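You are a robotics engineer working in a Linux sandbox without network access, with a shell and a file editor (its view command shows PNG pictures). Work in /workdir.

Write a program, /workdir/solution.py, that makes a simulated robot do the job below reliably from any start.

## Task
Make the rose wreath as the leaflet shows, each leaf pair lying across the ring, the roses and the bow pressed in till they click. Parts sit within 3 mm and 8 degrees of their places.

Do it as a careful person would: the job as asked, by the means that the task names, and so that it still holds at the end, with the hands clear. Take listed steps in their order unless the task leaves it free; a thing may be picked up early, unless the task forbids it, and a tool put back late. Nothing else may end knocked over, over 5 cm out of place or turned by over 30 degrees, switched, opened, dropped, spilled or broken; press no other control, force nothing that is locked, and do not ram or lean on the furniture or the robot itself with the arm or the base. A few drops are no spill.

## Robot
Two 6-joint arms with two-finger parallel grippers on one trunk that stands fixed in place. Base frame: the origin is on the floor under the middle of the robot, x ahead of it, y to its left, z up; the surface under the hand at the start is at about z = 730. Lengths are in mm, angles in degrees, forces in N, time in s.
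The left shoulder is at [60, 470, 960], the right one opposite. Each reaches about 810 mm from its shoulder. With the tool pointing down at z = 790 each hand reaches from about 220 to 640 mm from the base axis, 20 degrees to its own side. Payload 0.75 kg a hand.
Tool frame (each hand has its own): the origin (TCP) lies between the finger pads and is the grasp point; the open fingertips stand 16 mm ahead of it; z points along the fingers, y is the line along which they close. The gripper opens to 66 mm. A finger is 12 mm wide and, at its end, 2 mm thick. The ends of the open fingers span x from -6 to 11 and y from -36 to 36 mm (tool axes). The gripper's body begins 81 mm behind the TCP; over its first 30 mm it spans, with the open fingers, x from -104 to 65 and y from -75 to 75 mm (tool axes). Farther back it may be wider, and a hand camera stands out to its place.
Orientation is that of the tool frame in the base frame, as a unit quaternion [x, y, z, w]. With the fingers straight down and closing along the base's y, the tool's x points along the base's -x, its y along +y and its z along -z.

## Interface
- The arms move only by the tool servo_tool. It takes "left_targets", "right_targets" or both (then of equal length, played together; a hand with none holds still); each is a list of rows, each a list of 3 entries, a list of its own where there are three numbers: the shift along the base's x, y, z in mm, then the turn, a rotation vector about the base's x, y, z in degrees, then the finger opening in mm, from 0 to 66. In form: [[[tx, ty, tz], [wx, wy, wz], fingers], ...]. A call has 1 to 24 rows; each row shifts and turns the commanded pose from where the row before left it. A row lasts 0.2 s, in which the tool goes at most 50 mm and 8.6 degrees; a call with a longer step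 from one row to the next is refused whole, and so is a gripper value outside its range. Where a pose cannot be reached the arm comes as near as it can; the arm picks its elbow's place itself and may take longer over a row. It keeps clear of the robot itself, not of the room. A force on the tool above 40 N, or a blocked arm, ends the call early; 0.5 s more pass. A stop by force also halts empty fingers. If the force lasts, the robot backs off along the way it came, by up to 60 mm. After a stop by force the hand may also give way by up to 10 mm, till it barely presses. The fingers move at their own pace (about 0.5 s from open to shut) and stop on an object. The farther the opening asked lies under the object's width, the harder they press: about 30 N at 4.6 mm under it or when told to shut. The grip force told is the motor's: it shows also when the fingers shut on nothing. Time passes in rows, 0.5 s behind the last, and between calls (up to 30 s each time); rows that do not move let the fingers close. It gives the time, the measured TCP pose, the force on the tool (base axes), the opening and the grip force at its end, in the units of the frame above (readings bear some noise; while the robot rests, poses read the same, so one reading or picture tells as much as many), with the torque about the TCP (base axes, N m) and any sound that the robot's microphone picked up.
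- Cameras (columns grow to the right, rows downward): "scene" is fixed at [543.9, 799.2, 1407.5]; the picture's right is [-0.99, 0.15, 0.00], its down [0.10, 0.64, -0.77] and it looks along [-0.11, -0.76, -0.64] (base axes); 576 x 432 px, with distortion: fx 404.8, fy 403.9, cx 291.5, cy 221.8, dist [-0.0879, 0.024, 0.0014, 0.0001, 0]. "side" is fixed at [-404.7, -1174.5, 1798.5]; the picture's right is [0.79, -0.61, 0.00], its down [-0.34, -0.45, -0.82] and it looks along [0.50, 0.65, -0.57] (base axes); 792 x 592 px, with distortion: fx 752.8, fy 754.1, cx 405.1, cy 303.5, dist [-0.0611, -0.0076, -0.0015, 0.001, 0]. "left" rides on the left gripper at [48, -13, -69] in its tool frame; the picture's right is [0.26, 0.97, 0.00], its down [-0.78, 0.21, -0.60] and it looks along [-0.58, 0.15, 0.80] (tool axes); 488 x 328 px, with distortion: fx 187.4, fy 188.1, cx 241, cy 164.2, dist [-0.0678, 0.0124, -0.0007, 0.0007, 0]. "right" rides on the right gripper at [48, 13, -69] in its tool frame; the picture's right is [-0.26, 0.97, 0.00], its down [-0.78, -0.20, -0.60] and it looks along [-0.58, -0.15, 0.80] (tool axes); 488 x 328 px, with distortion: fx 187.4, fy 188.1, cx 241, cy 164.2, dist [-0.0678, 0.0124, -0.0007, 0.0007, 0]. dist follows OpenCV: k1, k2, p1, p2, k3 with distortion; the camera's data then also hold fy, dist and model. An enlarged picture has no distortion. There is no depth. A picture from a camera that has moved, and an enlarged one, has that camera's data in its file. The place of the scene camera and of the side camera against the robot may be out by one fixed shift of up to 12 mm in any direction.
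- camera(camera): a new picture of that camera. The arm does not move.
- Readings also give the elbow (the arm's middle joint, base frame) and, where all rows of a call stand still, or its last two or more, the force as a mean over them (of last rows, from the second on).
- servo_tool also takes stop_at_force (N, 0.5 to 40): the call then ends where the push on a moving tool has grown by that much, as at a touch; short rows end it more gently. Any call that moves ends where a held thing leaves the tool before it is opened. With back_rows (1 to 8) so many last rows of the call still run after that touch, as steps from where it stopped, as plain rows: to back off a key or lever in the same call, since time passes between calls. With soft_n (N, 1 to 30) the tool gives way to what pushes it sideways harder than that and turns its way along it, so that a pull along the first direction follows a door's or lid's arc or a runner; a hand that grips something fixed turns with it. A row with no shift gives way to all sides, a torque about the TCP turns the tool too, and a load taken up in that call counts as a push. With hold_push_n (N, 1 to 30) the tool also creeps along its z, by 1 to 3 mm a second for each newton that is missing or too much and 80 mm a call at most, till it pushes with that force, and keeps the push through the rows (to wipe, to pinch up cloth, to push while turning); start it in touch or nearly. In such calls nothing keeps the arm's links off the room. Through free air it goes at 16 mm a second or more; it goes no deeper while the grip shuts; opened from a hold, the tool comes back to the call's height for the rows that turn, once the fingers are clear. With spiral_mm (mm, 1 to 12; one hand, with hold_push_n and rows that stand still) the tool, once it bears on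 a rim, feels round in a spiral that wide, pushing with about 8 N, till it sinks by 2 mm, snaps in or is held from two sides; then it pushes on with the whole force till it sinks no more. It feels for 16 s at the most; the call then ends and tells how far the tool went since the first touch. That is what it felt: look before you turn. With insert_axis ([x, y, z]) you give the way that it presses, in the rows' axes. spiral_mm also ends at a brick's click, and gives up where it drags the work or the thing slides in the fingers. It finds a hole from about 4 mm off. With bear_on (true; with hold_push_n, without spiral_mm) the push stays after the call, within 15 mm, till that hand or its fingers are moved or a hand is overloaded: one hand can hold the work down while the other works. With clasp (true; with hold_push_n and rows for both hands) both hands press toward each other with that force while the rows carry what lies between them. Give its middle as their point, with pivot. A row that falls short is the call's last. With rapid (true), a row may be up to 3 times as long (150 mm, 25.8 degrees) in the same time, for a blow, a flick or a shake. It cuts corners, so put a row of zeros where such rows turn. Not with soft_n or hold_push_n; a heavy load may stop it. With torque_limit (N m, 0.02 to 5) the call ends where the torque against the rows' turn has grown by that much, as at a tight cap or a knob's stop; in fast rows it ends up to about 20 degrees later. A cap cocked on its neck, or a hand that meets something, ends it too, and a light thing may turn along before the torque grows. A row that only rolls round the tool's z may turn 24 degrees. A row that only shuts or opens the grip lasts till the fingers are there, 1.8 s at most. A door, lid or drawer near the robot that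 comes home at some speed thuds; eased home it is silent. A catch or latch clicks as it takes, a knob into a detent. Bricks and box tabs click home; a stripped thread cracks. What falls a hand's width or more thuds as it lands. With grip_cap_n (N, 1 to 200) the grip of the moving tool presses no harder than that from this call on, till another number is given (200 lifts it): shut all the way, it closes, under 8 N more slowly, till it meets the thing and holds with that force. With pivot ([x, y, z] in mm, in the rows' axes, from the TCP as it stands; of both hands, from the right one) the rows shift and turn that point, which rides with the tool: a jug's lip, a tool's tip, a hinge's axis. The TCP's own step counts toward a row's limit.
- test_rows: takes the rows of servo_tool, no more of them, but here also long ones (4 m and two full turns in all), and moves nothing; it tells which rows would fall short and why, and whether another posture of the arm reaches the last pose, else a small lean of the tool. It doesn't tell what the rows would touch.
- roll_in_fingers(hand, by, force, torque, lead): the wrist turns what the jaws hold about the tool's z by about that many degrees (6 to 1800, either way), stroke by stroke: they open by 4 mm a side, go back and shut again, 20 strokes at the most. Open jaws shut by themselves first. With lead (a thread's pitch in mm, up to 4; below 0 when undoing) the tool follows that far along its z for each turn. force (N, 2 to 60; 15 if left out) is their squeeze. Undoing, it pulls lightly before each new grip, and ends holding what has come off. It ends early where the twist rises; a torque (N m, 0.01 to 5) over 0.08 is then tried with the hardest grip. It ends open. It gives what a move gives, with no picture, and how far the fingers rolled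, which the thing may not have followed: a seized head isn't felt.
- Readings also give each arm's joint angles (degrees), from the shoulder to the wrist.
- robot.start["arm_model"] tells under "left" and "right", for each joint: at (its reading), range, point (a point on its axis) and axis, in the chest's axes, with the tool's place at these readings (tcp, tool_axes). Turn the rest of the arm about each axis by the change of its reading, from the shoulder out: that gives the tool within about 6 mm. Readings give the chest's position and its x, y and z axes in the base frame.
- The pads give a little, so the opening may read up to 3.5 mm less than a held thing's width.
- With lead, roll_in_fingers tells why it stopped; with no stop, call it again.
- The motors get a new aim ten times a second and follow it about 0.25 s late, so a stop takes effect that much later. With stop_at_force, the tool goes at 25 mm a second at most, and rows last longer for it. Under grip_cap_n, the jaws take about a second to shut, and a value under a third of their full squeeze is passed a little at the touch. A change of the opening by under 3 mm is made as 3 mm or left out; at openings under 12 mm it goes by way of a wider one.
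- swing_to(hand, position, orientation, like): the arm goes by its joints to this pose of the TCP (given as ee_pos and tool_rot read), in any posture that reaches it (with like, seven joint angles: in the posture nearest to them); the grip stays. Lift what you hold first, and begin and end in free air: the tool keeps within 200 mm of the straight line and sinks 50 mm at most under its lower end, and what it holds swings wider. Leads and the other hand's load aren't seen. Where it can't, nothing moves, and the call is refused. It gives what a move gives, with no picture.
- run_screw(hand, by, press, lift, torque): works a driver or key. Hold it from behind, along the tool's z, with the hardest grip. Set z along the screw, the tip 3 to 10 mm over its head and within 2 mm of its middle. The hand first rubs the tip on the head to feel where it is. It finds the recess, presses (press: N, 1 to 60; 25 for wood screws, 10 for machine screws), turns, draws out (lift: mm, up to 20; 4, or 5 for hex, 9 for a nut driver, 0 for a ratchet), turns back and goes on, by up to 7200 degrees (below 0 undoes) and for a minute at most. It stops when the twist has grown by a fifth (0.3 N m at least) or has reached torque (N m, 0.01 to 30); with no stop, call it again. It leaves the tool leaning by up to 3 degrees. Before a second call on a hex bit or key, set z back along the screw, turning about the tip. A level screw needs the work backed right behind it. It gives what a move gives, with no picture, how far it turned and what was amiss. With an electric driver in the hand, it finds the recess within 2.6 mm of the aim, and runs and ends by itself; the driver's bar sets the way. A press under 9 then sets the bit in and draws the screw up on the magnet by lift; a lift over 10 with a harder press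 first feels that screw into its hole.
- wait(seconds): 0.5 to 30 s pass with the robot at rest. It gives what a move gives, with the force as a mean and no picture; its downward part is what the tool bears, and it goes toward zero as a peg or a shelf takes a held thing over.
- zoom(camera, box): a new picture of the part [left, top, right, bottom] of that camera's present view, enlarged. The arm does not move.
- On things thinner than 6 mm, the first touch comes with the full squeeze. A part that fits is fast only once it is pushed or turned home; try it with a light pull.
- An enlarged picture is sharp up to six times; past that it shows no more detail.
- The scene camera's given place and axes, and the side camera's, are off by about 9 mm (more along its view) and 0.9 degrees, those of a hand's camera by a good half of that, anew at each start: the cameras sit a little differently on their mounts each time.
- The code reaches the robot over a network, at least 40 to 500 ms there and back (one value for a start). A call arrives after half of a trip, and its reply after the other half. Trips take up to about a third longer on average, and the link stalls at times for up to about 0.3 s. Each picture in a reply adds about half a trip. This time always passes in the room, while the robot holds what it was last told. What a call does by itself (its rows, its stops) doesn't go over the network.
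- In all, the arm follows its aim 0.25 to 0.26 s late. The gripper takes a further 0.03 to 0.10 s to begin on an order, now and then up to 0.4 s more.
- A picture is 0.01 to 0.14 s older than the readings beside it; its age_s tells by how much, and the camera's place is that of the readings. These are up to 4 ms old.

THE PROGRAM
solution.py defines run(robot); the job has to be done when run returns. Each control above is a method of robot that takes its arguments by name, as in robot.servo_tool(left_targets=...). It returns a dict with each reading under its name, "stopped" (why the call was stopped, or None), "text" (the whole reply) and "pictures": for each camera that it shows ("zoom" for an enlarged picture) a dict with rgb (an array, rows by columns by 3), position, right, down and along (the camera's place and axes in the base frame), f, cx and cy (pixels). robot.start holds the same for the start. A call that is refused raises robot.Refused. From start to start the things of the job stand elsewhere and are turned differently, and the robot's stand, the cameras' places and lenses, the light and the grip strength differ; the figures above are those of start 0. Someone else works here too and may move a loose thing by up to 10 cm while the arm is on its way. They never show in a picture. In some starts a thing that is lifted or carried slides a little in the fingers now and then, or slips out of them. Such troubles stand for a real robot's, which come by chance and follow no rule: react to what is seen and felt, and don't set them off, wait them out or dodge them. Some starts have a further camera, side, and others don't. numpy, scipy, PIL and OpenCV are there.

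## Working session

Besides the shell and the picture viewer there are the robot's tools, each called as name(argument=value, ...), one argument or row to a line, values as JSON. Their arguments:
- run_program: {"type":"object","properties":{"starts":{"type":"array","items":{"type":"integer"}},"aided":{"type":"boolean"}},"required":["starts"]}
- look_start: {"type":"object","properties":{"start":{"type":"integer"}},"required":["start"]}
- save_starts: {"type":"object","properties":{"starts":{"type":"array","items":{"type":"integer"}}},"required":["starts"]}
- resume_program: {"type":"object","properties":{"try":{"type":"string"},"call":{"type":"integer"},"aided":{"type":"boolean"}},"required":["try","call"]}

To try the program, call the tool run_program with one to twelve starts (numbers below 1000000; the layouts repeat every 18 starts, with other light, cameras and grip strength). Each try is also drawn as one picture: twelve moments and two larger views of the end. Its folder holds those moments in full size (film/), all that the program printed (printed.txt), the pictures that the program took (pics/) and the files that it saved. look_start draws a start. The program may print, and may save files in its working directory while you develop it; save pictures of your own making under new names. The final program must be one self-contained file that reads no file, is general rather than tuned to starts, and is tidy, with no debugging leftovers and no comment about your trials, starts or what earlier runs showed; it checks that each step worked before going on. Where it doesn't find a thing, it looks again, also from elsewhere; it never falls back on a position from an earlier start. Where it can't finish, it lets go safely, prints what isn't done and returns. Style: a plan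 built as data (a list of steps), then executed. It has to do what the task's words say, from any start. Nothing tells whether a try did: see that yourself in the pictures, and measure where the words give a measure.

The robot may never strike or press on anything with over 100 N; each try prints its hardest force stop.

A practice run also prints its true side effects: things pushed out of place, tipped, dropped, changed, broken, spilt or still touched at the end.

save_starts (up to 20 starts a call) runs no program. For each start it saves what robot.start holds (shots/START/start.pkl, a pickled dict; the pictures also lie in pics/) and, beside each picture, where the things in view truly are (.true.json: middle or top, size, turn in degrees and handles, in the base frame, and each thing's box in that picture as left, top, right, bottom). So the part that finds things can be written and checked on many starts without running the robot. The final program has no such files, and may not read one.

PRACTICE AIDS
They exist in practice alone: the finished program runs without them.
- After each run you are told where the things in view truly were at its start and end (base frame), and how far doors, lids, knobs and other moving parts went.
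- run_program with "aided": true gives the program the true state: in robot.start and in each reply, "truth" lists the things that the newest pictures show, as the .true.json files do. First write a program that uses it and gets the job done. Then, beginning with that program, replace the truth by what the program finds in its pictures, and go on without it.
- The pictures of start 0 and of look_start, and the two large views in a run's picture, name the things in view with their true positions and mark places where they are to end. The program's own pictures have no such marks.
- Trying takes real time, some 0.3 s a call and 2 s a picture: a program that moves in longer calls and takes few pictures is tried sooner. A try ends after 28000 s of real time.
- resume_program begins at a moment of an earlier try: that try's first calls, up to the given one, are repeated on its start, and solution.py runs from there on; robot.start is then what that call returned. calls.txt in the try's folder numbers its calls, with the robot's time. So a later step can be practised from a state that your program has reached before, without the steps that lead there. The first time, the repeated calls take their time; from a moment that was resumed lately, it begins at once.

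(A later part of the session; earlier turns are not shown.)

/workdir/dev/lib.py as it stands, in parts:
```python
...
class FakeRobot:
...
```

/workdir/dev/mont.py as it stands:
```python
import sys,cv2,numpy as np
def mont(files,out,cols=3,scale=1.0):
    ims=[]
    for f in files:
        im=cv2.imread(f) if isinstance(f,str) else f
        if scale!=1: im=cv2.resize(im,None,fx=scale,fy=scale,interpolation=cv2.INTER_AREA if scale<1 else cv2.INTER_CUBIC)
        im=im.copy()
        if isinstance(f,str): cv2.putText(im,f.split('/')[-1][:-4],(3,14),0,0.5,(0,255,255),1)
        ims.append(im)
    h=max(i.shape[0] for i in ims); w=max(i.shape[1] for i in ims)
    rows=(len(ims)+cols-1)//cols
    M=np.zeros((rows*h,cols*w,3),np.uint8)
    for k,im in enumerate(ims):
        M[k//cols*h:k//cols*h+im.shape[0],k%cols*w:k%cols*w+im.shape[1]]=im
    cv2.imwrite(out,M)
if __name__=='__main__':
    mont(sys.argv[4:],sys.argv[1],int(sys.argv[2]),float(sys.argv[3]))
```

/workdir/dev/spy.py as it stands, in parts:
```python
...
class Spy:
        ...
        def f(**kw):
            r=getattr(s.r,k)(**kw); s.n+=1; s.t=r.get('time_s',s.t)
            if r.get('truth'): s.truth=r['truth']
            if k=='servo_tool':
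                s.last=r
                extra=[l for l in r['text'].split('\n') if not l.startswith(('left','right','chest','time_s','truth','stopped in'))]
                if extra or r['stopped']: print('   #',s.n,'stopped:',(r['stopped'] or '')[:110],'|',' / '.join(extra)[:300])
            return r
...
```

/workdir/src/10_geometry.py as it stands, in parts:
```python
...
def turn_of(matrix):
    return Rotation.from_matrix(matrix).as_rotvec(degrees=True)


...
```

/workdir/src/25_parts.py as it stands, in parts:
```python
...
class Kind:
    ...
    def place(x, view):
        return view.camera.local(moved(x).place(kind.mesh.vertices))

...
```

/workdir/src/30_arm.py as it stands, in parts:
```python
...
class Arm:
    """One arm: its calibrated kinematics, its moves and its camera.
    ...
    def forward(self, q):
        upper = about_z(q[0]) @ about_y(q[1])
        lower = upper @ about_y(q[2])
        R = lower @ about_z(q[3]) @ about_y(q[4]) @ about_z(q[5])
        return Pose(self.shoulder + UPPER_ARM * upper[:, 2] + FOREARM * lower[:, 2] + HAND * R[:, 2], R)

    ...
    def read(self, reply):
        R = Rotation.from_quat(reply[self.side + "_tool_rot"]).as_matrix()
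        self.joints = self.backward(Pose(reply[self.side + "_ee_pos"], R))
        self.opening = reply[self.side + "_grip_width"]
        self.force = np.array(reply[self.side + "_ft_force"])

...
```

View /workdir/runs/026_start15/film.png

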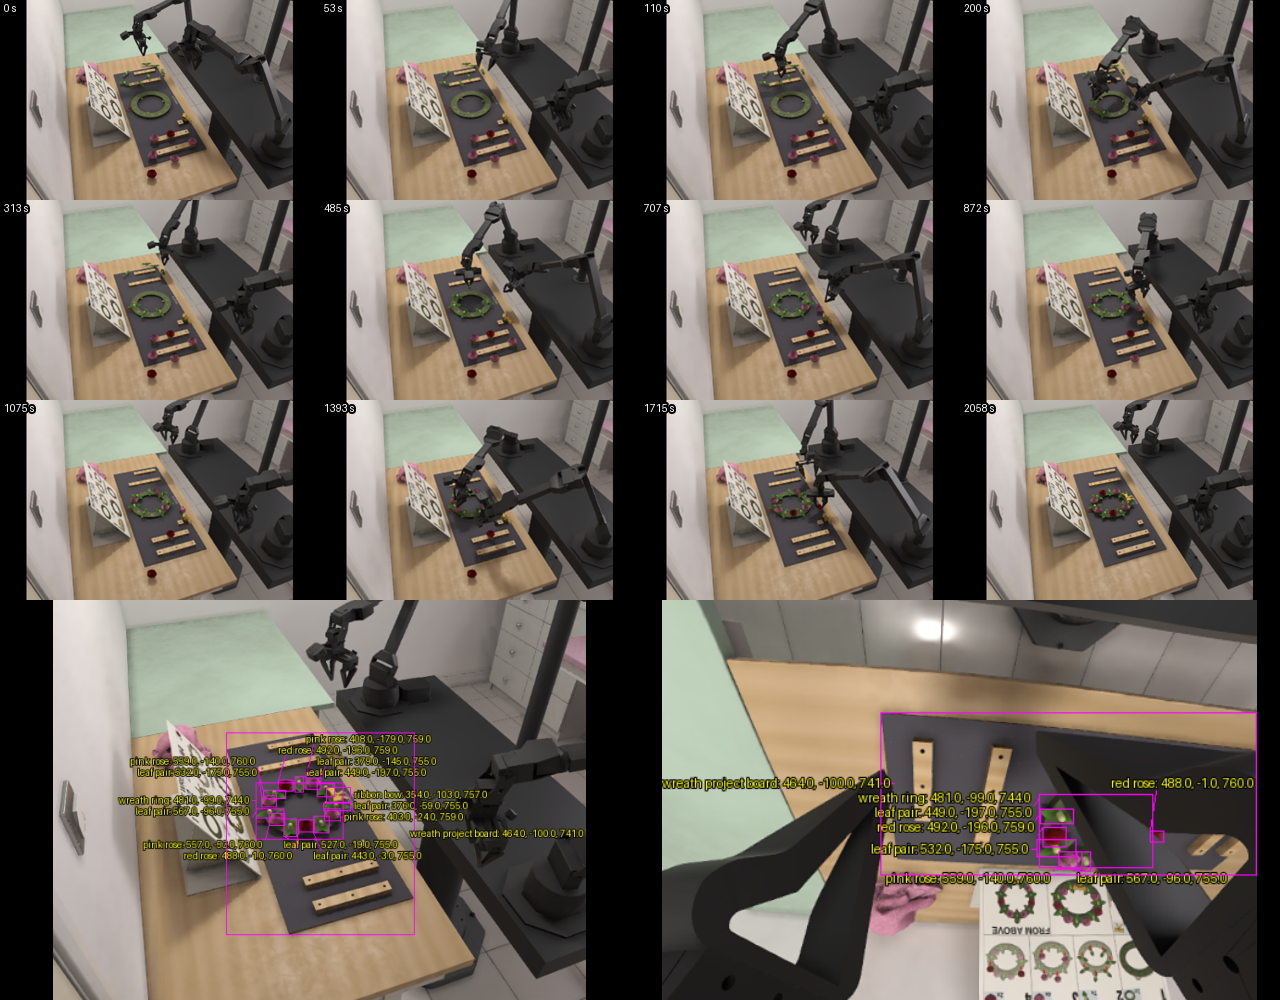

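```bash
cd /workdir && for s in 0 15; do echo "=== $s"; grep -E "route|PRESS|  press z|heard|twist" runs/026_start$s/log.txt | cut -c1-170 | awk '/pink|red|h 27.0|h 33/{f=1} f' ; done | head -150
```

```text
=== 0
  #482 route 1.66 left hole 1 spin 0 pitch -29 h 27.0 roll 0 picklean 28 margins 28 11 [551.3  52.4 739. ]
  #512 twist 0.0 sink 6.0 [551.3  55.4 742. ] F [-3.6  2.3  1.9]
  #518   press z 792.2 aim 783.0 drift [ 2.9 -2.9] F [ 0.3 -1.3  5.1]
  #519   press z 791.2 aim 777.0 drift [ 4.3 -4.1] F [-1.4  1.8  9. ]
  #520   press z 790.7 aim 771.0 drift [ 5.8 -4.7] F [-3.4  2.1 10.8]
  #521   press z 789.7 aim 765.0 drift [ 9.7 -5.6] F [ 0.7 -2.2  9.7]
  #522   press z 798.7 aim 798.0 drift [0.2 0.2] F [ 6.7 -4.3 -3. ]
  #523 PRESS False
  #527   press z 792.6 aim 783.6 drift [ 0.7 -2.5] F [-1.6  1.8  5.9]
  #528   press z 791.7 aim 777.6 drift [ 4.4 -3.6] F [-6.3  4.   7. ]
  #529   press z 790.6 aim 771.6 drift [ 6.7 -5.1] F [-1.7  0.2  9.9]
  #530   press z 789.8 aim 765.6 drift [ 9.  -5.2] F [ 0.6 -0.2 12.1]
  #531   press z 798.9 aim 798.6 drift [0.9 1.1] F [ 4.5 -3.4 -1.8]
  #532 PRESS False
no click was heard from the pink rose in hole 1, though it goes no deeper
  #540 route 1.29 left hole 9 spin 36 pitch 24 h 27.0 roll 0 picklean 24 margins 22 10 [398.8 -69.1 739. ]
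  #567 twist 0.0 sink 4.7 [399.  -70.7 743.1] F [0.  1.  1.5]
  #574   press z 794.7 aim 786.2 drift [ 2.3 -3.2] F [ 2.5 -1.5  8.3]
  #575   press z 794.1 aim 780.2 drift [ 3.2 -4.7] F [-1.2  3.6  7.7]
  #576   press z 793.6 aim 774.2 drift [ 4.3 -6.8] F [ 0.2 -0.9  9.4]
  #577   press z 792.2 aim 768.2 drift [ 5.3 -8.6] F [-1.6  3.2 12.2]
  #578   press z 801.5 aim 801.2 drift [-0.6 -0.2] F [ 2.2 -2.6 -3. ]
  #579 PRESS False
  #582   press z 795.2 aim 786.4 drift [ 1.3 -2.4] F [-2.4  2.3  6.6]
  #583   press z 794.1 aim 780.4 drift [ 2.8 -4.7] F [-4.   4.1  8.3]
  #584   press z 793.4 aim 774.4 drift [ 4.6 -7.6] F [-1.3  0.9  8.8]
  #585   press z 792.0 aim 768.4 drift [ 5.5 -9. ] F [-2.6  2.1 12.8]
  #586   press z 802.0 aim 801.4 drift [ 1.  -1.3] F [ 2.1 -1.8 -2.6]
  #587 PRESS False
no click was heard from the pink rose in hole 9, though it goes no deeper
  #595 route 0.01 left hole 5 spin -180 pitch 2 h 27.0 roll 0 picklean 2 margins 31 21 [398.8  87.2 739. ]
  #621 twist 0.0 sink 6.0 [396.8  83.9 743.4] F [ 0.1 -1.5  1. ]
  #626   press z 793.9 aim 784.0 drift [ 1.3 -1.4] F [-5.8  4.7 15. ]
   # 627 stopped:  | heard: snap
  #627   press z 793.6 aim 778.0 drift [ 3.8 -3.9] F [-8.3  8.2 18.7]
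  #628   press z 798.3 aim 799.0 drift [ 1.6 -1.5] F [ 0.7 -2.4 -2.1]
  #629 PRESS True
  #638 route 0.73 left hole None spin -108 pitch 17 h 27.0 roll 0 picklean 16 margins 33 11 [461.2   9.1 736. ]
  #671 route 1.46 right hole 13 spin 72 pitch 24 h 27.0 roll 0 picklean 24 margins 16 9 [551.3 -34.3 739. ]
  #796 route 1.43 right hole 13 spin 0 pitch 24 h 27.0 roll 0 picklean 23 margins 16 9 [551.3 -34.3 739. ]
  #847 twist 0.0 sink 6.3 [551.9 -32.1 742.7] F [0.5 0.5 1.5]
  #852   press z 795.7 aim 785.5 drift [4.6 2.4] F [-3.7 -1.9  6.1]
  #853   press z 794.8 aim 779.5 drift [6.1 3.5] F [-1.3 -2.6 10.6]
  #854   press z 794.3 aim 773.5 drift [7.3 4.8] F [ 1.7  0.8 12.1]
  #855   press z 792.9 aim 767.5 drift [10.4  6.6] F [ 5.1  2.8 12.2]
  #856   press z 799.9 aim 800.5 drift [-0.9 -1.7] F [-0.9 -1.1 -2.4]
  #857 PRESS False
  #860   press z 796.1 aim 785.9 drift [1.6 1.8] F [-5.1 -3.9  9.4]
  #861   press z 795.5 aim 779.9 drift [5.2 2.5] F [-7.6 -5.9 11.2]
  #862   press z 794.7 aim 773.9 drift [7.2 5. ] F [-2.3 -3.4 13.1]
  #863   press z 793.6 aim 767.9 drift [9.6 6.6] F [ 0.7  0.2 13.2]
  #864   press z 800.7 aim 800.9 drift [1.4 0.9] F [ 6.5  5.5 -2.7]
  #865 PRESS False
no click was heard from the pink rose in hole 13, though it goes no deeper
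  #904 route 0.05 left hole 3 spin -72 pitch -6 h 27.0 roll 0 picklean 5 margins 37 16 [483.4 106.6 739. ]
  #931 twist 0.0 sink 4.7 [482.6 108.1 742.9] F [-2.2  1.5  1.3]
  #938   press z 792.7 aim 783.3 drift [ 0.6 -0.5] F [-3.4  4.8 12.4]
  #939   press z 792.3 aim 777.3 drift [ 2.3 -1.8] F [-9.4  8.9 17.4]
  #940   press z 792.4 aim 771.3 drift [ 3.6 -2.4] F [-12.6  10.6  23.4]
  #941   press z 792.5 aim 765.3 drift [ 4.6 -3.5] F [-13.9  13.1  26. ]
  #942   press z 799.2 aim 798.3 drift [-0.4 -0.2] F [-0.5  1.2 -2.1]
  #943 PRESS False
  #946   press z 792.6 aim 783.6 drift [ 1.8 -0.6] F [-1.1  3.1 10.7]
   # 947 stopped:  | heard: snap
  #947   press z 792.1 aim 777.6 drift [ 2.6 -0.8] F [-7.9  8.8 17.1]
  #948   press z 800.0 aim 798.6 drift [-0.5 -0.9] F [ 0.6 -1.1 -1.9]
  #949 PRESS True
=== 15
  #361 route 0.47 left hole 5 spin -144 pitch 17 h 27.0 roll 0 picklean 17 margins 19 15 [418.7 -24.3 739. ]
  #392 twist 0.0 sink 6.6 [416.3 -23.6 742.6] F [-1.6  2.1  2. ]
  #397   press z 794.6 aim 785.5 drift [ 0.9 -1.3] F [-6.   8.3  9.9]
   # 398 stopped:  | heard: snap
  #398   press z 794.3 aim 779.5 drift [ 1.5 -2.5] F [-3.6  5.3 16.3]
  #399   press z 800.3 aim 800.5 drift [-0.2  0. ] F [-0.5  1.5 -2.3]
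  #400 PRESS True
  #408 route 0.00 left hole None spin -144 pitch 2 h 27.0 roll 0 picklean 1 margins 34 18 [346.1   7.5 736. ]
  #440 route 0.40 right hole 13 spin -144 pitch -14 h 27.0 roll 0 picklean 14 margins 20 13 [ 571.2 -145.9  739. ]
  #462 twist 0.0 sink 6.5 [ 572.  -148.3  741.9] F [1.5 0.  1.4]
  #469   press z 794.8 aim 785.2 drift [3.6 1. ] F [-0.3  0.3  8.1]
  #470   press z 794.1 aim 779.2 drift [4.8 3.2] F [-5.2 -3.3 12.1]
  #471   press z 793.7 aim 773.2 drift [5.6 4.8] F [-3.3 -2.9 15.7]
  #472   press z 793.0 aim 767.2 drift [7.7 7. ] F [-2.3  0.  17.3]
  #473   press z 800.8 aim 800.2 drift [1.4 1.1] F [ 0.8  1.7 -2.4]
  #474 PRESS False
  #477   press z 794.8 aim 785.2 drift [3.3 0.3] F [-7.7 -4.6  8.6]
  #478   press z 794.0 aim 779.2 drift [4.4 1.6] F [-3.9 -4.4 14.7]
  #479   press z 793.8 aim 773.2 drift [6.5 4.7] F [-9.  -6.  17.3]
  #480   press z 793.0 aim 767.2 drift [7.6 7. ] F [-5.  -3.6 18.4]
  #481   press z 800.3 aim 800.2 drift [0.3 0.2] F [ 0.9  0.6 -2.1]
  #482 PRESS False
no click was heard from the pink rose in hole 13, though it goes no deeper
  #490 route 0.01 left hole None spin -108 pitch 2 h 27.0 roll 0 picklean 2 margins 15 18 [346.1   7.5 736. ]
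  #527 route 0.05 right hole 9 spin -72 pitch -6 h 27.0 roll 0 picklean 5 margins 17 33 [ 418.7 -180.7  739. ]
  #556 twist 0.0 sink 5.6 [ 418.5 -183.9  742. ] F [-0.4  1.5  1.7]
  #561   press z 794.7 aim 785.0 drift [2.5 1.6] F [-1.8 -0.2 12.8]
   # 562 stopped:  | heard: snap
  #562   press z 793.7 aim 779.0 drift [2.5 2.1] F [-6.1 -5.4 21.9]
  #563   press z 799.7 aim 800.0 drift [-0.  -0.6] F [-1.   0.2 -1.9]
  #564 PRESS True
  #572 route 0.00 left hole None spin -180 pitch 2 h 27.0 roll 0 picklean 1 margins 29 17 [346.1   7.5 736. ]
  #724 route 4.96 right hole None spin 0 pitch -90 h 27.0 roll 0 picklean 36 margins 12 10 [350.4 -15.4 738.9]
  #755 route 1.77 left hole None spin -180 pitch 35 h 27.0 roll 0 picklean 23 margins 18 27 [346.1   7.5 736. ]
  #790 route 1.91 right hole 1 spin 72 pitch 24 h 27.0 roll 0 picklean 23 margins 26 8 [571.2 -59.1 739. ]
  #817 twist 0.0 sink 5.1 [571.  -60.8 742.9] F [-5.5 -5.4  1.7]
  #826   press z 796.3 aim 785.6 drift [3.3 1.6] F [-0.9  0.4  8.8]
  #827   press z 795.1 aim 779.6 drift [5.2 2.6] F [ 0.6  0.  12.4]
  #828   press z 795.5 aim 773.6 drift [7.9 3.2] F [ 1.   1.9 14.2]
  #829   press z 794.9 aim 767.6 drift [10.   4.3] F [-1.2 -2.4 17.6]
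  #830   press z 799.0 aim 800.6 drift [0.4 0.1] F [ 5.8  5.  -2.6]
  #831 PRESS False
  #834   press z 796.2 aim 785.9 drift [2.1 0.9] F [-9.1 -6.6  8.6]
  #835   press z 795.7 aim 779.9 drift [4.4 1.9] F [ 1.7  1.7 12.7]
  #836   press z 796.0 aim 773.9 drift [8.1 2.7] F [-0.8 -1.3 11.4]
  #837   press z 795.1 aim 767.9 drift [9.9 3.4] F [-0.7 -0.4 12.8]
  #838   press z 804.4 aim 800.9 drift [ 1.  -0.5] F [-1.7 -1.  -2.4]
  #839 PRESS False
no click was heard from the pink rose in hole 1, though it goes no deeper
  #846 route 1.15 left hole 3 spin 36 pitch -22 h 27.0 roll 0 picklean 22 margins 30 10 [503.3  -5.  739. ]
  #876 twist 0.0 sink 6.5 [502.7  -2.1 742.2] F [ 1.4 -1.7  1.9]
  #882   press z 793.7 aim 783.9 drift [ 3.6 -1.6] F [-1.3  0.2  7.1]
  #883   press z 793.2 aim 777.9 drift [ 4.7 -2.7] F [-2.6  4.  11.1]
  #884   press z 792.8 aim 771.9 drift [ 6.7 -3.9] F [-1.3  3.1 14.4]
  #885   press z 787.3 aim 765.9 drift [10.1 -6.2] F [1.8 0.8 7.7]
  #886   press z 798.9 aim 798.9 drift [-0.2 -0.5] F [ 4.7 -5.5 -2.9]
  #887 PRESS False
  #923 route 1.79 right hole 3 spin -216 pitch -22 h 27.0 roll 0 picklean 22 margins 8 10 [503.3  -5.  739. ]
  #948 twist 0.0 sink 6.1 [499.   -5.  745.1] F [-0.7 -1.8  2. ]
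  #1016 route 0.04 left hole None spin -108 pitch 2 h 27.0 roll 0 picklean 3 margins 14 18 [346.1   7.5 736. ]
  #1051 route 0.03 right hole 11 spin 72 pitch 2 h 27.0 roll 0 picklean 3 margins 15 23 [ 503.3 -200.   739. ]
  #1095 twist 0.0 sink 4.4 [ 505.4 -200.9  742.3] F [ 0.3 -1.1  1.3]
  #1100   press z 795.9 aim 784.7 drift [3.2 1. ] F [-6.7 -3.3 11.4]
   # 1101 stopped:  | heard: snap
  #1101   press z 795.1 aim 778.7 drift [3.9 1.5] F [-2.5 -2.8 19.6]
  #1102   press z 802.5 aim 799.7 drift [2.3 1.3] F [ 5.2  3.  -2.9]
  #1103 PRESS True
  #1120   press z 793.9 aim 783.9 drift [2.8 2.7] F [-0.8  1.   8.2]
  #1121   press z 793.2 aim 777.9 drift [4.1 3.3] F [-1.3 -0.9 12.1]
  #1122   press z 793.0 aim 771.9 drift [7.  5.3] F [-4.4 -6.2 13.1]
  #1123   press z 792.6 aim 765.9 drift [8.4 6.5] F [ 1.  -1.  17.1]
  #1124   press z 799.5 aim 798.9 drift [0.3 0.5] F [ 5.   6.6 -3.1]
  #1125 PRESS False
  #1128   press z 794.0 aim 784.0 drift [1.3 2.7] F [-5.2 -5.9  7.2]
  #1129   press z 794.2 aim 778.0 drift [5.1 4. ] F [-3.9 -5.4  9.3]
  #1130   press z 793.6 aim 772.0 drift [6.4 7.1] F [-2.  -4.4 10.2]
  #1131   press z 792.7 aim 766.0 drift [7.7 7.4] F [ 0.7  1.2 16.8]
  #1132   press z 801.8 aim 799.0 drift [1.7 1.6] F [ 3.8  3.7 -2.3]
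  #1133 PRESS False
no click was heard from the red rose in hole 3, though it goes no deeper
  #1142 route 1.46 left hole None spin 0 pitch -22 h 33.0 roll 0 picklean 20 margins 20 19 [346.1  17.5 736. ]
```

```bash
cd /workdir && cat > dev/stiff.py <<'E'
exec(open('/workdir/dev/lib.py').read())
st=pickle.load(open('/workdir/shots/0/start.pkl','rb'))
arms={h:Arm(FakeRobot(st),h) for h in ('left','right')}
def jac(a,q,pt):
    p0=a.forward(q).place(pt)
    return np.stack([(a.forward(q+1e-3*e).place(pt)-p0)/np.radians(1e-3)/1000 for e in np.eye(6)],1)
for s in sys.argv[1:]:
    M=pickle.load(open(f'/workdir/runs/{s}/moves.pkl','rb'))
    for side in ('left','right'):
        X=[];Y=[]
        ms=[m for m in M if m['side']==side]
        for m0,m in zip(ms,ms[1:]):
            if m['touching'] and m['pace']==3 and not m['stopped']:
                J=jac(arms[side],m['joints'],np.array([2.5,0,16]))
                X.append((m['command']-m['joints'])-(m0['command']-m0['joints'])); Y.append(J.T@-(m['force']-m0['force']))
        if not X: continue
        X=np.array(X);Y=np.array(Y)
        out=[]
        for j in range(6):
            k=(X[:,j]@Y[:,j])/(X[:,j]@X[:,j]); r=np.corrcoef(X[:,j],Y[:,j])[0,1]
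            out.append('%.3f(%.2f,%.1f)'%(k,r,X[:,j].std()))
        print(s,side,len(X),'Nm/deg',' '.join(out))
E
python3 dev/stiff.py 026_start0 026_start15 026_start3
python3 - <<'E'
import pickle,numpy as np
np.set_printoptions(suppress=True,linewidth=200,precision=2)
M=pickle.load(open('/workdir/runs/026_start0/moves.pkl','rb'))
for m in M:
    if 514<=m['n']<=523 or 622<=m['n']<=629 or 936<=m['n']<=943: print(m['n'],m['joints'],m['command']-m['joints'],m['goal']-m['joints'],m['way'],m['force'])
E
```

```text
026_start0 left 24 Nm/deg 0.590(0.27,0.3) 2.712(0.82,0.8) 3.406(0.69,0.4) -0.080(-0.07,0.2) 0.512(0.31,0.5) -0.002(-0.12,0.3)
026_start0 right 8 Nm/deg 1.816(0.83,0.3) 5.303(0.93,0.2) 4.056(0.86,0.3) -0.387(-0.77,0.3) 1.185(0.23,0.3) 0.004(0.63,0.4)
026_start15 left 10 Nm/deg 1.665(0.82,0.3) 3.583(0.87,0.7) 3.598(0.62,0.4) 0.245(0.33,0.3) 0.563(0.40,0.4) 0.003(0.23,0.4)
026_start15 right 28 Nm/deg 1.155(0.62,0.4) 3.578(0.73,0.5) 3.421(0.46,0.4) 0.601(0.51,0.3) 1.583(0.57,0.4) 0.001(0.03,0.2)
026_start3 left 8 Nm/deg 1.467(0.74,0.3) 1.622(0.88,1.0) 1.130(0.28,0.3) 0.437(0.10,0.2) 0.226(0.27,0.4) -0.013(-0.24,0.2)
514 [ -33.94   62.94   50.82  -25.45   42.39 -150.16] [ 1.04 -2.1   1.81 -3.8  -1.99  4.23] [-0.   -0.09  0.17 -0.06  0.26  0.2 ] [ 1. -1.  1. -1. -1.  1.] [ 6.4 -3.9 -2.2]
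516 [ -34.4    65.9    45.83  -24.49   44.09 -151.76] [ 0.27 -0.4   0.88 -3.25 -1.73  3.21] [-0.25 -0.26 -0.06  0.36  0.27 -0.62] [-1.  1. -1.  1.  1. -1.] [-4.4  3.3  1. ]
517 [ -34.57   65.93   45.36  -24.07   44.83 -152.71] [ 0.22 -2.37  1.32 -3.39 -2.34  3.73] [-0.08 -0.28  0.41 -0.06 -0.47  0.33] [-1. -1. -1.  1.  1. -1.] [-0.2  0.9 -2.7]
518 [ -34.71   66.9    45.45  -24.91   42.46 -151.5 ] [ 0.3   0.05  2.16 -3.54 -2.07  4.15] [0.06 0.56 0.4  0.03 0.13 0.13] [-1.  1.  1. -1. -1.  1.] [ 0.3 -1.3  5.1]
519 [ -34.73   67.     45.72  -25.37   41.35 -150.9 ] [ 0.87  0.58  1.86 -3.33 -1.52  3.88] [ 0.08  1.09  0.1   0.24  0.68 -0.15] [ 1.  1.  1. -1. -1.  1.] [-1.4  1.8  9. ]
520 [ -34.72   67.03   46.02  -25.82   40.33 -150.5 ] [ 0.85  1.2   1.49 -3.13 -0.9   3.81] [ 0.06  1.71 -0.28  0.43  1.15 -0.22] [ 1.  1.  1. -1.  1.  1.] [-3.4  2.1 10.8]
521 [ -34.65   67.54   45.46  -25.79   39.55 -150.46] [ 0.78  1.36  1.25 -3.22 -0.65  4.1 ] [-0.01  1.86  0.19  0.15  1.4   0.07] [ 1.  1. -1.  1.  1.  1.] [ 0.7 -2.2  9.7]
522 [ -34.62   65.69   46.27  -24.47   43.51 -152.05] [ 0.77 -2.02  1.3  -3.15 -1.51  3.42] [-0.03  0.24 -0.47  0.22  0.54 -0.16] [ 1. -1.  1.  1.  1. -1.] [ 6.7 -4.3 -3. ]
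523 [ -34.58   63.69   45.38  -23.03   46.33 -153.64] [ 0.75 -2.23  1.01 -3.61 -1.78  3.68] [-0.05  0.02 -0.06 -0.25  0.27  0.1 ] [ 1. -1. -1.  1.  1. -1.] [ 0.1  0.1 -2.6]
623 [-47.76  49.52  69.64  -2.13  55.22 -80.89] [ 0.26 -0.99 -0.43 -0.93  0.18  1.04] [ 0.18 -0.03 -0.06 -0.16  0.1   0.12] [-1. -1.  1.  1.  1. -1.] [ 2.8 -3.  -2. ]
625 [-47.32  50.89  68.76  -2.34  54.54 -80.06] [ 0.85  0.71 -1.32 -0.77  0.24  1.15] [ 0.01  0.06 -0.22  0.14  0.4  -0.35] [ 1.  1. -1.  1. -1.  1.] [-3.3  3.1  1.6]
626 [-47.32  51.57  69.27  -2.14  52.63 -80.84] [ 0.83  1.94 -0.81 -0.83  0.05  1.18] [-0.01  1.25 -0.32 -0.01  0.04  0.34] [ 1.  1.  1.  1. -1. -1.] [-5.8  4.7 15. ]
627 [-47.33  51.91  68.73  -2.02  52.27 -80.7 ] [ 0.84  2.25 -0.89 -0.93 -0.32  1.46] [ 0.    1.56  0.3  -0.11 -0.33  0.17] [ 1.  1. -1.  1. -1.  1.] [-8.3  8.2 18.7]
628 [-47.31  51.45  68.46  -2.12  54.07 -80.77] [ 0.84 -1.   -1.02 -1.09  0.64  1.64] [-0.01 -0.19  0.17 -0.07  0.48  0.34] [ 1. -1. -1. -1.  1.  1.] [ 0.7 -2.4 -2.1]
629 [-47.24  49.16  67.59  -2.43  57.39 -80.4 ] [ 0.78 -1.04 -0.97 -0.84  0.47  1.39] [-0.06 -0.23  0.22  0.17  0.31  0.09] [ 1. -1. -1. -1.  1.  1.] [ 0.7 -1.7 -3.1]
936 [-37.45  56.3   59.18 -10.64  53.59 136.95] [-0.15 -2.38  2.09 -0.78 -3.63  1.31] [-0.13 -0.    0.19  0.15  0.31  0.18] [-1. -1. -1. -1. -1.  1.] [ 2.9 -2.4 -1.9]
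937 [-37.59  56.08  59.78 -10.23  53.68 137.1 ] [-0.11 -2.17  2.26 -0.9  -3.46  1.26] [ 0.    0.22 -0.41 -0.26  0.22  0.04] [-1. -1.  1.  1.  1.  1.] [ 3.1 -1.9 -1.5]
938 [-37.65  56.98  59.95 -10.45  52.12 137.35] [-0.06  0.41  2.32 -1.24 -4.12  1.34] [ 0.05  1.1  -0.21 -0.25 -0.36  0.1 ] [-1.  1.  1. -1. -1.  1.] [-3.4  4.8 12.4]
939 [-37.66  57.11  59.89 -10.44  51.48 137.27] [-0.05  0.91  1.75 -1.32 -4.16  1.53] [ 0.06  1.59 -0.08 -0.33 -0.4   0.29] [-1.  1. -1. -1. -1.  1.] [-9.4  8.9 17.4]
940 [-37.52  57.19  59.77 -10.91  51.23 137.45] [ 0.35  1.46  1.91 -0.92 -4.59  1.46] [-0.09  2.14  0.08  0.07 -0.83  0.22] [ 1.  1. -1. -1. -1.  1.] [-12.6  10.6  23.4]
941 [-37.52  57.3   59.61 -10.99  50.98 137.74] [-0.2   2.    2.09 -0.91 -5.    1.27] [-0.09  2.68  0.26  0.08 -1.24  0.03] [-1.  1. -1. -1. -1.  1.] [-13.9  13.1  26. ]
942 [-37.61  56.53  59.33 -10.57  53.83 136.88] [-0.08 -2.21  1.95 -0.75 -3.9   1.1 ] [ 0.03  0.05  0.12  0.04 -0.29  0.31] [-1. -1. -1.  1.  1. -1.] [-0.5  1.2 -2.1]
943 [-37.58  54.67  58.45 -10.45  56.57 136.64] [-0.1  -2.54  2.02 -0.61 -3.65  0.92] [ 0.01 -0.28  0.19  0.18 -0.05  0.13] [-1. -1. -1.  1.  1. -1.] [ 1.7 -0.4 -2.4]
```

```bash
cd /workdir && cat > dev/stiff.py <<'E'
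exec(open('/workdir/dev/lib.py').read())
st=pickle.load(open('/workdir/shots/0/start.pkl','rb'))
arms={h:Arm(FakeRobot(st),h) for h in ('left','right')}
def jac(a,q):
    P0=a.forward(q)
    return np.stack([np.r_[(a.forward(q+1e-3*e).p-P0.p)/np.radians(1e-3)/1000,turn_of(a.forward(q+1e-3*e).R@P0.R.T)/1e-3] for e in np.eye(6)],1)
for s in sys.argv[1:]:
    M=pickle.load(open(f'/workdir/runs/{s}/moves.pkl','rb'))
    for side in ('left','right'):
        X=[];Y=[]
        ms=[m for m in M if m['side']==side]
        for m0,m in zip(ms,ms[1:]):
            if np.abs(m['joints']-m0['joints']).max()<4 and not m['stopped'] and not m0['stopped']:
                w=lambda m:jac(arms[side],m['joints']).T@-np.r_[m['force'],m.get('torque',np.zeros(3))]
                X.append((m['command']-m['joints'])-(m0['command']-m0['joints'])); Y.append(w(m)-w(m0))
        if not X: continue
        X=np.array(X);Y=np.array(Y)
        out=[]
        for j in range(6):
            k=(X[:,j]@Y[:,j])/(X[:,j]@X[:,j]); r=np.corrcoef(X[:,j],Y[:,j])[0,1]
            out.append('%.3f(%.2f,%.1f)'%(k,r,X[:,j].std()))
        print(s,side,len(X),'Nm/deg',' '.join(out))
E
python3 dev/stiff.py 026_start0 026_start15 026_start3 026_start4; grep -n -A12 "set red rose 2 of 2" runs/026_start0/log.txt | cut -c1-260
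```

```text
026_start0 left 147 Nm/deg 0.763(0.47,0.4) 1.254(0.67,1.3) 2.581(0.79,0.6) -0.050(-0.09,0.3) -0.254(-0.08,0.4) 0.000(nan,0.4)
026_start0 right 149 Nm/deg 0.586(0.39,0.3) 1.131(0.74,1.3) 1.862(0.69,0.5) -0.018(-0.05,0.4) 0.023(0.01,0.4) 0.000(nan,0.5)
026_start15 left 143 Nm/deg 0.454(0.30,0.3) 1.155(0.68,1.2) 2.435(0.79,0.6) 0.131(0.25,0.3) -0.551(-0.19,0.4) 0.000(nan,0.4)
026_start15 right 224 Nm/deg 0.479(0.29,0.3) 1.803(0.78,1.1) 2.279(0.65,0.5) 0.125(0.22,0.4) 0.730(0.24,0.3) 0.000(nan,0.5)
026_start3 left 65 Nm/deg 0.829(0.35,0.3) 1.196(0.74,1.1) 1.989(0.78,0.6) 0.111(0.17,0.3) -0.234(-0.10,0.4) 0.000(nan,0.4)
026_start3 right 76 Nm/deg 0.587(0.39,0.4) 0.952(0.76,0.8) 1.612(0.71,0.5) 0.028(0.08,0.4) -0.132(-0.06,0.3) 0.000(nan,0.5)
026_start4 left 52 Nm/deg 0.154(0.11,0.4) 0.322(0.36,0.8) 1.804(0.71,0.6) 0.006(0.02,0.6) -0.198(-0.08,0.3) 0.000(nan,0.7)
026_start4 right 58 Nm/deg 0.329(0.21,0.3) 1.013(0.77,1.0) 1.858(0.71,0.4) -0.053(-0.10,0.2) 0.577(0.23,0.3) 0.000(nan,0.4)
519:set red rose 2 of 2
520-  #967 survey [('pink', [570.0, 369.0], 0.18), ('red ', [576.0, 389.0], 0.98), ('bow', [533.0, 202.0], 0.46)]
521-  #973 recognise 0.93 tip [569.6 381.1 734.2] c [570.3 380.8 753.6] yaw -11.5 tilt 0.6 TRUE red  [571.2 380.1 756. ] yaw -16.0 tilt 0
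522-  setback: neither hand can take the red rose as it lies
523-  #999 survey [('pink', [573.0, 376.0], 0.28), ('red ', [573.0, 384.0], 0.9), ('bow', [531.0, 202.0], 0.53)]
524-  #1013 survey [('pink', [573.0, 372.0], 0.23), ('red ', [574.0, 386.0], 0.91), ('bow', [532.0, 203.0], 0.57)]
525-  #1019 recognise 0.93 tip [569.9 381.2 734.2] c [570.1 381.8 753.7] yaw 60.0 tilt 0.8 TRUE red  [571.2 380.1 756. ] yaw -16.0 tilt 0
526-  setback: neither hand can take the red rose as it lies
527-  #1043 survey [('pink', [575.0, 378.0], 0.3), ('red ', [572.0, 383.0], 0.94), ('bow', [532.0, 202.0], 0.54)]
528-  #1057 survey [('pink', [570.0, 369.0], 0.18), ('red ', [576.0, 389.0], 0.98), ('bow', [533.0, 202.0], 0.43)]
529-  #1063 recognise 0.92 tip [570.1 381.3 733.6] c [570.6 381.  753.1] yaw -11.6 tilt 1.0 TRUE red  [571.2 380.1 756. ] yaw -16.0 tilt 0
530-  setback: neither hand can take the red rose as it lies
531-  #1089 survey [('pink', [573.0, 375.0], 0.28), ('red ', [573.0, 384.0], 0.89), ('bow', [531.0, 203.0], 0.54)]
--
548:not done: set red rose 2 of 2; set bow 1 of 1; check the wreath after the bow; take the hands clear
549-END calls 1269 robot time 1872.5 real 1090 cpu 65
numpy/lib/_function_base_impl.py:3065: RuntimeWarning: invalid value encountered in divide
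  c /= stddev[:, None]
numpy/lib/_function_base_impl.py:3066: RuntimeWarning: invalid value encountered in divide
  c /= stddev[None, :]
```

```bash
cd /workdir && awk '/set pink rose 1 of 4/{f=1} f' runs/026_start3/log.txt | grep -v "press z" | cut -c1-250 | sed -n '1,4p;22,90p'; echo ======; awk '/set leaf pair 7 of 7/{f=1} f' runs/026_start4/log.txt | cut -c1-250 | head -50
```

```text
set pink rose 1 of 4
  #434 recognise 0.92 tip [588.7 275.3 736.1] c [589.3 275.2 755.6] yaw -1.4 tilt 0.5 TRUE pink [588.5 275.3 756. ] yaw -147.0 tilt 0
  #434 route 1.66 left hole 1 spin -144 pitch -29 h 27.0 roll 0 picklean 29 margins 20 11 [559.6  46.7 739. ]
  #438 settle 3.0 calls 2 [-0.6  0.3 -2.2]
  #474 PRESS False
  #475 refine 0.89 d [-0.9  0.6  0.5] tip [560.5  43.4 741.6] c [560.3  42.9 761.1] yaw -92.6 tilt 1.0 TRUE pink [560.5  44.3 760. ] yaw 121.0 tilt 0
  #478 settle 2.0 calls 3 [ 0.   0.9 -0.1]
  #484 PRESS False
  #485 refine 0.89 d [ 0.3  0.2 -0.3] tip [560.8  43.4 741.3] c [560.6  43.  760.8] yaw -92.3 tilt 1.4 TRUE pink [560.5  44.3 760. ] yaw 122.0 tilt 0
no click was heard from the pink rose in hole 1, though it goes no deeper
set pink rose 2 of 4
  #491 recognise 0.00 [590.5 362.6 757. ]
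  setback: there is no pink rose where one was expected
  #510 survey [('leaf', [377.0, -38.0], 0.78), ('leaf', [445.0, -96.0], 0.77), ('leaf', [379.0, 51.0], 0.73), ('leaf', [532.0, -77.0], 0.8), ('leaf', [450.0, 106.0], 0.64), ('leaf', [571.0, 3.0], 0.78), ('leaf', [534.0, 80.0], 0.61), ('leaf', [667.0,
  #516 recognise 0.13 tip [ 678.1 -182.4  776.3] c [ 675.8 -164.5  783.5] yaw -149.0 tilt 70.1 TRUE leaf [530.5 -77.7 755. ] yaw 127.0 tilt 0
  setback: there is no pink rose where one was expected
  setback: the left hand has no place from which to look at [183. 290. 752.]
  #538 recognise 0.90 tip [560.7  43.4 740.5] c [561.1  44.3 759.9] yaw 51.1 tilt 0.9 TRUE pink [560.5  44.3 760. ] yaw 122.0 tilt 0
  setback: neither hand can take the pink rose as it lies
  setback: the left hand has no place from which to look at [183. 290. 752.]
  #559 recognise 0.90 tip [415.6 397.2 735.4] c [415.9 397.7 754.9] yaw 39.0 tilt 1.0 TRUE pink [415.5 397.3 756. ] yaw -36.0 tilt 0
  #559 route 0.00 left hole None spin -180 pitch 2 h 27.0 roll 0 picklean 1 margins 34 28 [292.5  54.1 736. ]
  #562 settle 3.0 calls 1 [-0.6 -0.5  1.6]
  #563 refine 0.88 d [0.1 0.1 0.3] tip [415.4 397.6 735.7] c [415.9 397.8 755.2] yaw 37.6 tilt 0.8 TRUE pink [415.5 397.3 756. ] yaw -36.0 tilt 0
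  #566 settle 2.0 calls 3 [-1.4  0.8 -1.1]
  #569 settle 1.5 calls 3 [-0.3  0.8 -0.6]
  #573 sight f 0.50 0.58 0.59 0.60 0.60 0.63 0.55 g 13.7 sq 0.34 dheld [10.3 -0.4  1. ] [-4.2 14.1  6.7] off [0. 0. 0.] tip [424.2 405.4 791.3] c [420.  404.2 810.3] yaw 31.2 tilt 15.5 TRUE pink [409.5 404.3 802. ] yaw -17.0 tilt 60
  #576 sight f 0.63 g 13.7 sq 0.34 dheld [ 0.1  0.1 -0.2] [-0.4  0.3  0.7] off [0. 0. 0.] tip [292.8  52.5 789.4] c [293.6  52.7 808.8] yaw -0.7 tilt 0.7 TRUE pink [283.5  57.3 804. ] yaw -70.0 tilt 67
  #576 lookout [-168.2 -285.4  190. ] margin 12
  #578 bring 10 rel [ 2.6  0.8 10.9]
  #580 sight f 0.33 0.32 0.37 0.31 0.34 0.29 g 13.7 sq 0.32 dheld [ 0.6  0.7 -1.2] [-0.5  1.1  4.2] off [-2.8  2.   1.1] rel [ 1.   2.9 14.1] rot [-2.4 -1.1 -4.5] F [ 1.2 -1.1  0.9] [285.5  60.3 762. ] yaw -69.0 tilt 67
  #581 bring 5 rel [-2.  -0.1  3.3]
  #583 sight f 0.37 0.30 0.38 0.33 0.35 0.32 g 13.7 sq 0.32 dheld [ 1.2  0.5 -1. ] [-0.8  1.5  1.3] off [-3.1  1.7  0.2] rel [-0.7 -0.   4.4] rot [-0.9 -1.5 -1.8] F [-3.7  4.9  1.9] [282.5  56.3 753. ] yaw -66.0 tilt 70
  #584 bring 4 rel [0.4 0.6 1. ]
  #585 bring -1.5 rel [-0.5  0.2 -1.9]
  #587 PUTDOWN [292.5  54.1 736. ] tilt 0
  #593 recognise 0.81 tip [272.9  75.3 730.6] c [281.7  62.4 742.3] yaw 161.6 tilt 55.3 TRUE pink [282.5  61.3 742. ] yaw -76.0 tilt 55
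  setback: neither hand can take the pink rose as it lies
  setback: the left hand has no place from which to look at [183. 290. 752.]
  #614 recognise 0.90 tip [485.8 435.6 729.5] c [486.5 436.3 749. ] yaw 35.5 tilt 0.7 TRUE pink [485.5 436.3 750. ] yaw 177.0 tilt 0
  #614 route 0.00 left hole None spin 36 pitch 2 h 27.0 roll 0 picklean 1 margins 35 28 [292.5  54.1 736. ]
  #617 settle 3.0 calls 1 [-0.2  0.3 -0. ]
  #618 refine 0.90 d [ 0.3 -0.1  0.6] tip [486.2 435.3 730.1] c [486.9 436.1 749.6] yaw 34.6 tilt 1.0 TRUE pink [485.5 436.3 750. ] yaw 177.0 tilt 0
  #622 settle 2.0 calls 4 [ 0.3 -0.1  0.8]
  #625 settle 1.5 calls 3 [ 0.5  0.5 -0.8]
   # 627 stopped: stopped in row 5 (left hand): the held thing left the tool; the commanded pose is now the measured one | 
  #627 move stopped left stopped in row 5 (left hand): the held thing left the tool; the commanded pose is now the measured o
  #629 sight f 0.23 0.25 0.34 0.50 0.25 0.27 0.34 g 0.0 sq 0.23 dheld [0. 0. 0.] [0. 0. 0.] off [0. 0. 0.] tip [484.3 433.7 776.4] c [485.2 434.7 795.9] yaw 34.4 tilt 1.9 TRUE pink [491.5 438.3 742. ] yaw -141.0 tilt 57
  setback: the pink rose is not in the fingers
  setback: the left hand has no place from which to look at [183. 290. 752.]
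  setback: the left hand has no place from which to look at [183. 290. 752.]
  setback: the left hand has no place from which to look at [183. 290. 752.]
  setback: the left hand has no place from which to look at [183. 290. 752.]
  setback: the left hand has no place from which to look at [183. 290. 752.]
not done: set pink rose 2 of 4; set pink rose 3 of 4; set pink rose 4 of 4; set red rose 1 of 2; set red rose 2 of 2; set bow 1 of 1; check the wreath after the bow; take the hands clear
END calls 703 robot time 1251.3 real 637 cpu 40
======
set leaf pair 7 of 7
  #413 recognise 0.95 tip [ 579.6 -281.9  736.1] c [ 579.6 -281.9  752.6] yaw 25.9 tilt 0.2 TRUE leaf [ 580.1 -281.3  752. ] yaw -154.0 tilt 0
  #413 route 0.01 right hole None spin 0 pitch 2 h 24.5 roll 0 picklean 2 margins 18 15 [393.1 -18.3 736. ]
  #416 settle 3.0 calls 1 [-0.5  0.4  2. ]
  #417 refine 0.93 d [-0.1  0.1 -0.1] tip [ 579.4 -281.7  736. ] c [ 579.5 -281.8  752.5] yaw 25.8 tilt 0.2 TRUE leaf [ 580.1 -281.3  752. ] yaw -154.0 tilt 0
  #418 settle 2.0 calls 1 [-1.2  1.1  1.1]
  #421 settle 1.5 calls 3 [ 0.8  0.1 -0.6]
  #425 sight f 0.85 0.85 g 6.5 sq 0.59 dheld [0.7 0.2 0.5] [-0.9 -1.4  0.2] off [0. 0. 0.] tip [ 579.2 -282.7  790.6] c [ 579.2 -283.   807.1] yaw 25.8 tilt 1.1 TRUE leaf [ 579.1 -282.3  807. ] yaw -153.0 tilt 2
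  #428 sight f 0.87 g 6.5 sq 0.62 dheld [-0.5  0.2 -0.2] [ 0.3 -2.  -1.1] off [0. 0. 0.] tip [394.4 -17.  790.9] c [394.  -17.5 807.4] yaw 61.0 tilt 2.4 TRUE leaf [394.1 -18.3 808. ] yaw -119.0 tilt 2
  #428 lookout [-130.8  273.6  134.2] margin 9
  #431 bring 10 rel [-2.6  0.4 10.3]
  #433 sight f 0.93 g 6.5 sq 0.61 dheld [ 0.  -0.4 -0.1] [ 1.2  0.3 -0.2] off [-1.3 -2.4  1.8] rel [-2.9 -2.1 12.4] rot [-0.9 -0.8  0.5] F [-3.3 -4.2  0.6] [392.1 -18.3 764. ] yaw -120.0 tilt 1
  #434 bring 5 rel [-0.6 -1.7  3.6]
  #436 sight f 0.93 g 6.5 sq 0.61 dheld [-0.3 -0.2  0.5] [0.1 0.  0.1] off [-1.5 -3.   1.8] rel [ 0.3 -2.1  3.4] rot [-1.  -0.9  0.2] F [-4.9 -5.8  1.5] [395.1 -18.3 755. ] yaw -120.0 tilt 1
  #437 bring 4 rel [-1.4 -1.3  3.6]
  #438 bring -1.5 rel [-0.3  0.8  0.6]
  #440 PUTDOWN [393.1 -18.3 736. ] tilt 0
  #446 recognise 0.95 tip [395.  -14.7 735.7] c [395.  -14.7 752.2] yaw 60.0 tilt 0.2 TRUE leaf [395.1 -15.3 752. ] yaw -120.0 tilt 0
  #446 route 0.60 left hole 6 spin 0 pitch -14 h 24.5 roll 0 picklean 14 margins 11 16 [438.  145.1 739. ]
  #450 settle 3.0 calls 1 [ 0.5  0.9 -0.8]
  #451 refine 0.00 d [0. 0. 0.] tip [395.  -14.7 735.7] c [395.  -14.7 752.2] yaw 60.0 tilt 0.2 TRUE leaf [406.1 -69.3 748. ] yaw -85.0 tilt 123
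  setback: the leaf pair is no longer where it was seen
  #471 survey [('leaf', [406.0, -74.0], 0.71), ('pink', [291.0, 625.0], 0.17), ('pink', [404.0, 418.0], 1.14), ('pink', [424.0, 541.0], 0.97), ('pink', [504.0, 552.0], 0.93), ('pink', [515.0, 358.0], 0.13), ('pink', [512.0, 439.0], 0.13), ('pink', [6
  #475 recognise 0.91 tip [391.5 -70.8 756.9] c [405.4 -69.6 748.1] yaw 95.1 tilt 122.4 TRUE leaf [406.1 -69.3 748. ] yaw -85.0 tilt 123
  setback: neither hand can take the leaf pair as it lies
  #494 survey [('leaf', [407.0, -61.0], 0.94), ('pink', [405.0, 424.0], 1.24), ('pink', [426.0, 544.0], 1.06), ('pink', [507.0, 556.0], 1.05), ('pink', [514.0, 407.0], 0.23), ('pink', [648.0, 524.0], 0.73), ('red ', [514.0, 389.0], 0.88), ('red ', [5
  #508 survey [('leaf', [407.0, -75.0], 0.74), ('leaf', [504.0, 284.0], 0.28), ('pink', [404.0, 419.0], 1.16), ('pink', [424.0, 542.0], 0.98), ('pink', [505.0, 553.0], 0.9), ('pink', [650.0, 525.0], 0.92), ('red ', [509.0, 379.0], 0.82), ('red ', [50
  #514 recognise 0.12 tip [471.4 252.9 777.8] c [486.  245.7 780.5] yaw 62.4 tilt 80.4 TRUE leaf [506.1 200.7 755. ] yaw 103.0 tilt 0
  setback: there is no leaf pair where one was expected
  #533 survey [('leaf', [411.0, -67.0], 0.55), ('pink', [404.0, 422.0], 1.2), ('pink', [425.0, 543.0], 0.92), ('pink', [510.0, 403.0], 0.12), ('pink', [506.0, 553.0], 0.89), ('pink', [653.0, 525.0], 1.02), ('red ', [508.0, 383.0], 0.93), ('red ', [50
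  #547 survey [('leaf', [407.0, -74.0], 0.69), ('pink', [404.0, 418.0], 1.13), ('pink', [424.0, 541.0], 0.96), ('pink', [504.0, 552.0], 0.93), ('pink', [514.0, 358.0], 0.13), ('pink', [511.0, 439.0], 0.12), ('pink', [650.0, 524.0], 0.98), ('red ', [5
  #551 recognise 0.85 tip [391.5 -70.6 757.3] c [405.4 -69.3 748.6] yaw 95.4 tilt 122.2 TRUE leaf [406.1 -69.3 748. ] yaw -85.0 tilt 123
  setback: neither hand can take the leaf pair as it lies
  #570 survey [('leaf', [406.0, -62.0], 0.91), ('pink', [405.0, 424.0], 1.27), ('pink', [426.0, 544.0], 1.07), ('pink', [507.0, 555.0], 1.05), ('pink', [515.0, 406.0], 0.25), ('pink', [644.0, 520.0], 0.51), ('red ', [514.0, 389.0], 0.89), ('red ', [5
  #584 survey [('leaf', [407.0, -74.0], 0.75), ('pink', [404.0, 419.0], 1.17), ('pink', [424.0, 542.0], 0.97), ('pink', [505.0, 553.0], 0.9), ('pink', [508.0, 482.0], 0.12), ('pink', [650.0, 526.0], 0.91), ('red ', [509.0, 379.0], 0.83), ('red ', [50
  #588 recognise 0.91 tip [391.4 -71.  757.3] c [405.3 -69.7 748.5] yaw 95.1 tilt 122.2 TRUE leaf [406.1 -69.3 748. ] yaw -85.0 tilt 123
  setback: neither hand can take the leaf pair as it lies
  #607 survey [('leaf', [412.0, -66.0], 0.53), ('pink', [405.0, 422.0], 1.21), ('pink', [425.0, 543.0], 0.93), ('pink', [506.0, 554.0], 0.89), ('pink', [509.0, 404.0], 0.14), ('pink', [653.0, 526.0], 0.98), ('red ', [508.0, 384.0], 0.95), ('red ', [5
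  #621 survey [('leaf', [407.0, -74.0], 0.75), ('pink', [404.0, 418.0], 1.13), ('pink', [424.0, 542.0], 0.97), ('pink', [504.0, 552.0], 0.94), ('pink', [513.0, 358.0], 0.13), ('pink', [511.0, 439.0], 0.12), ('pink', [650.0, 524.0], 0.97), ('red ', [5
  #625 recognise 0.90 tip [391.4 -70.8 756.8] c [405.3 -69.5 748. ] yaw 95.2 tilt 122.4 TRUE leaf [406.1 -69.3 748. ] yaw -85.0 tilt 123
  setback: neither hand can take the leaf pair as it lies
  #644 survey [('leaf', [407.0, -62.0], 0.87), ('pink', [405.0, 424.0], 1.25), ('pink', [426.0, 544.0], 1.06), ('pink', [507.0, 556.0], 1.04), ('pink', [515.0, 406.0], 0.24), ('pink', [645.0, 522.0], 0.64), ('red ', [514.0, 389.0], 0.87), ('red ', [5
  #658 survey [('leaf', [407.0, -75.0], 0.76), ('pink', [403.0, 419.0], 1.19), ('pink', [424.0, 542.0], 0.97), ('pink', [505.0, 553.0], 0.91), ('pink', [508.0, 481.0], 0.14), ('pink', [649.0, 525.0], 0.93), ('red ', [509.0, 379.0], 0.84), ('red ', [5
  #662 recognise 0.91 tip [391.6 -70.7 756.8] c [405.5 -69.4 748. ] yaw 95.1 tilt 122.0 TRUE leaf [406.1 -69.3 748. ] yaw -85.0 tilt 123
  setback: neither hand can take the leaf pair as it lies
  #681 survey [('leaf', [411.0, -68.0], 0.61), ('pink', [405.0, 422.0], 1.2), ('pink', [425.0, 543.0], 0.93), ('pink', [506.0, 554.0], 0.89), ('pink', [510.0, 404.0], 0.14), ('pink', [652.0, 526.0], 0.95), ('red ', [508.0, 383.0], 0.96), ('red ', [50
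not done: set leaf pair 7 of 7; check the wreath after the leaf pair; set pink rose 1 of 4; set pink rose 2 of 4; set pink rose 3 of 4; set pink rose 4 of 4; set red rose 1 of 2; set red rose 2 of 2; set bow 1 of 1; check the wreath after the bow; ta
END calls 681 robot time 1072.4 real 541 cpu 46
```

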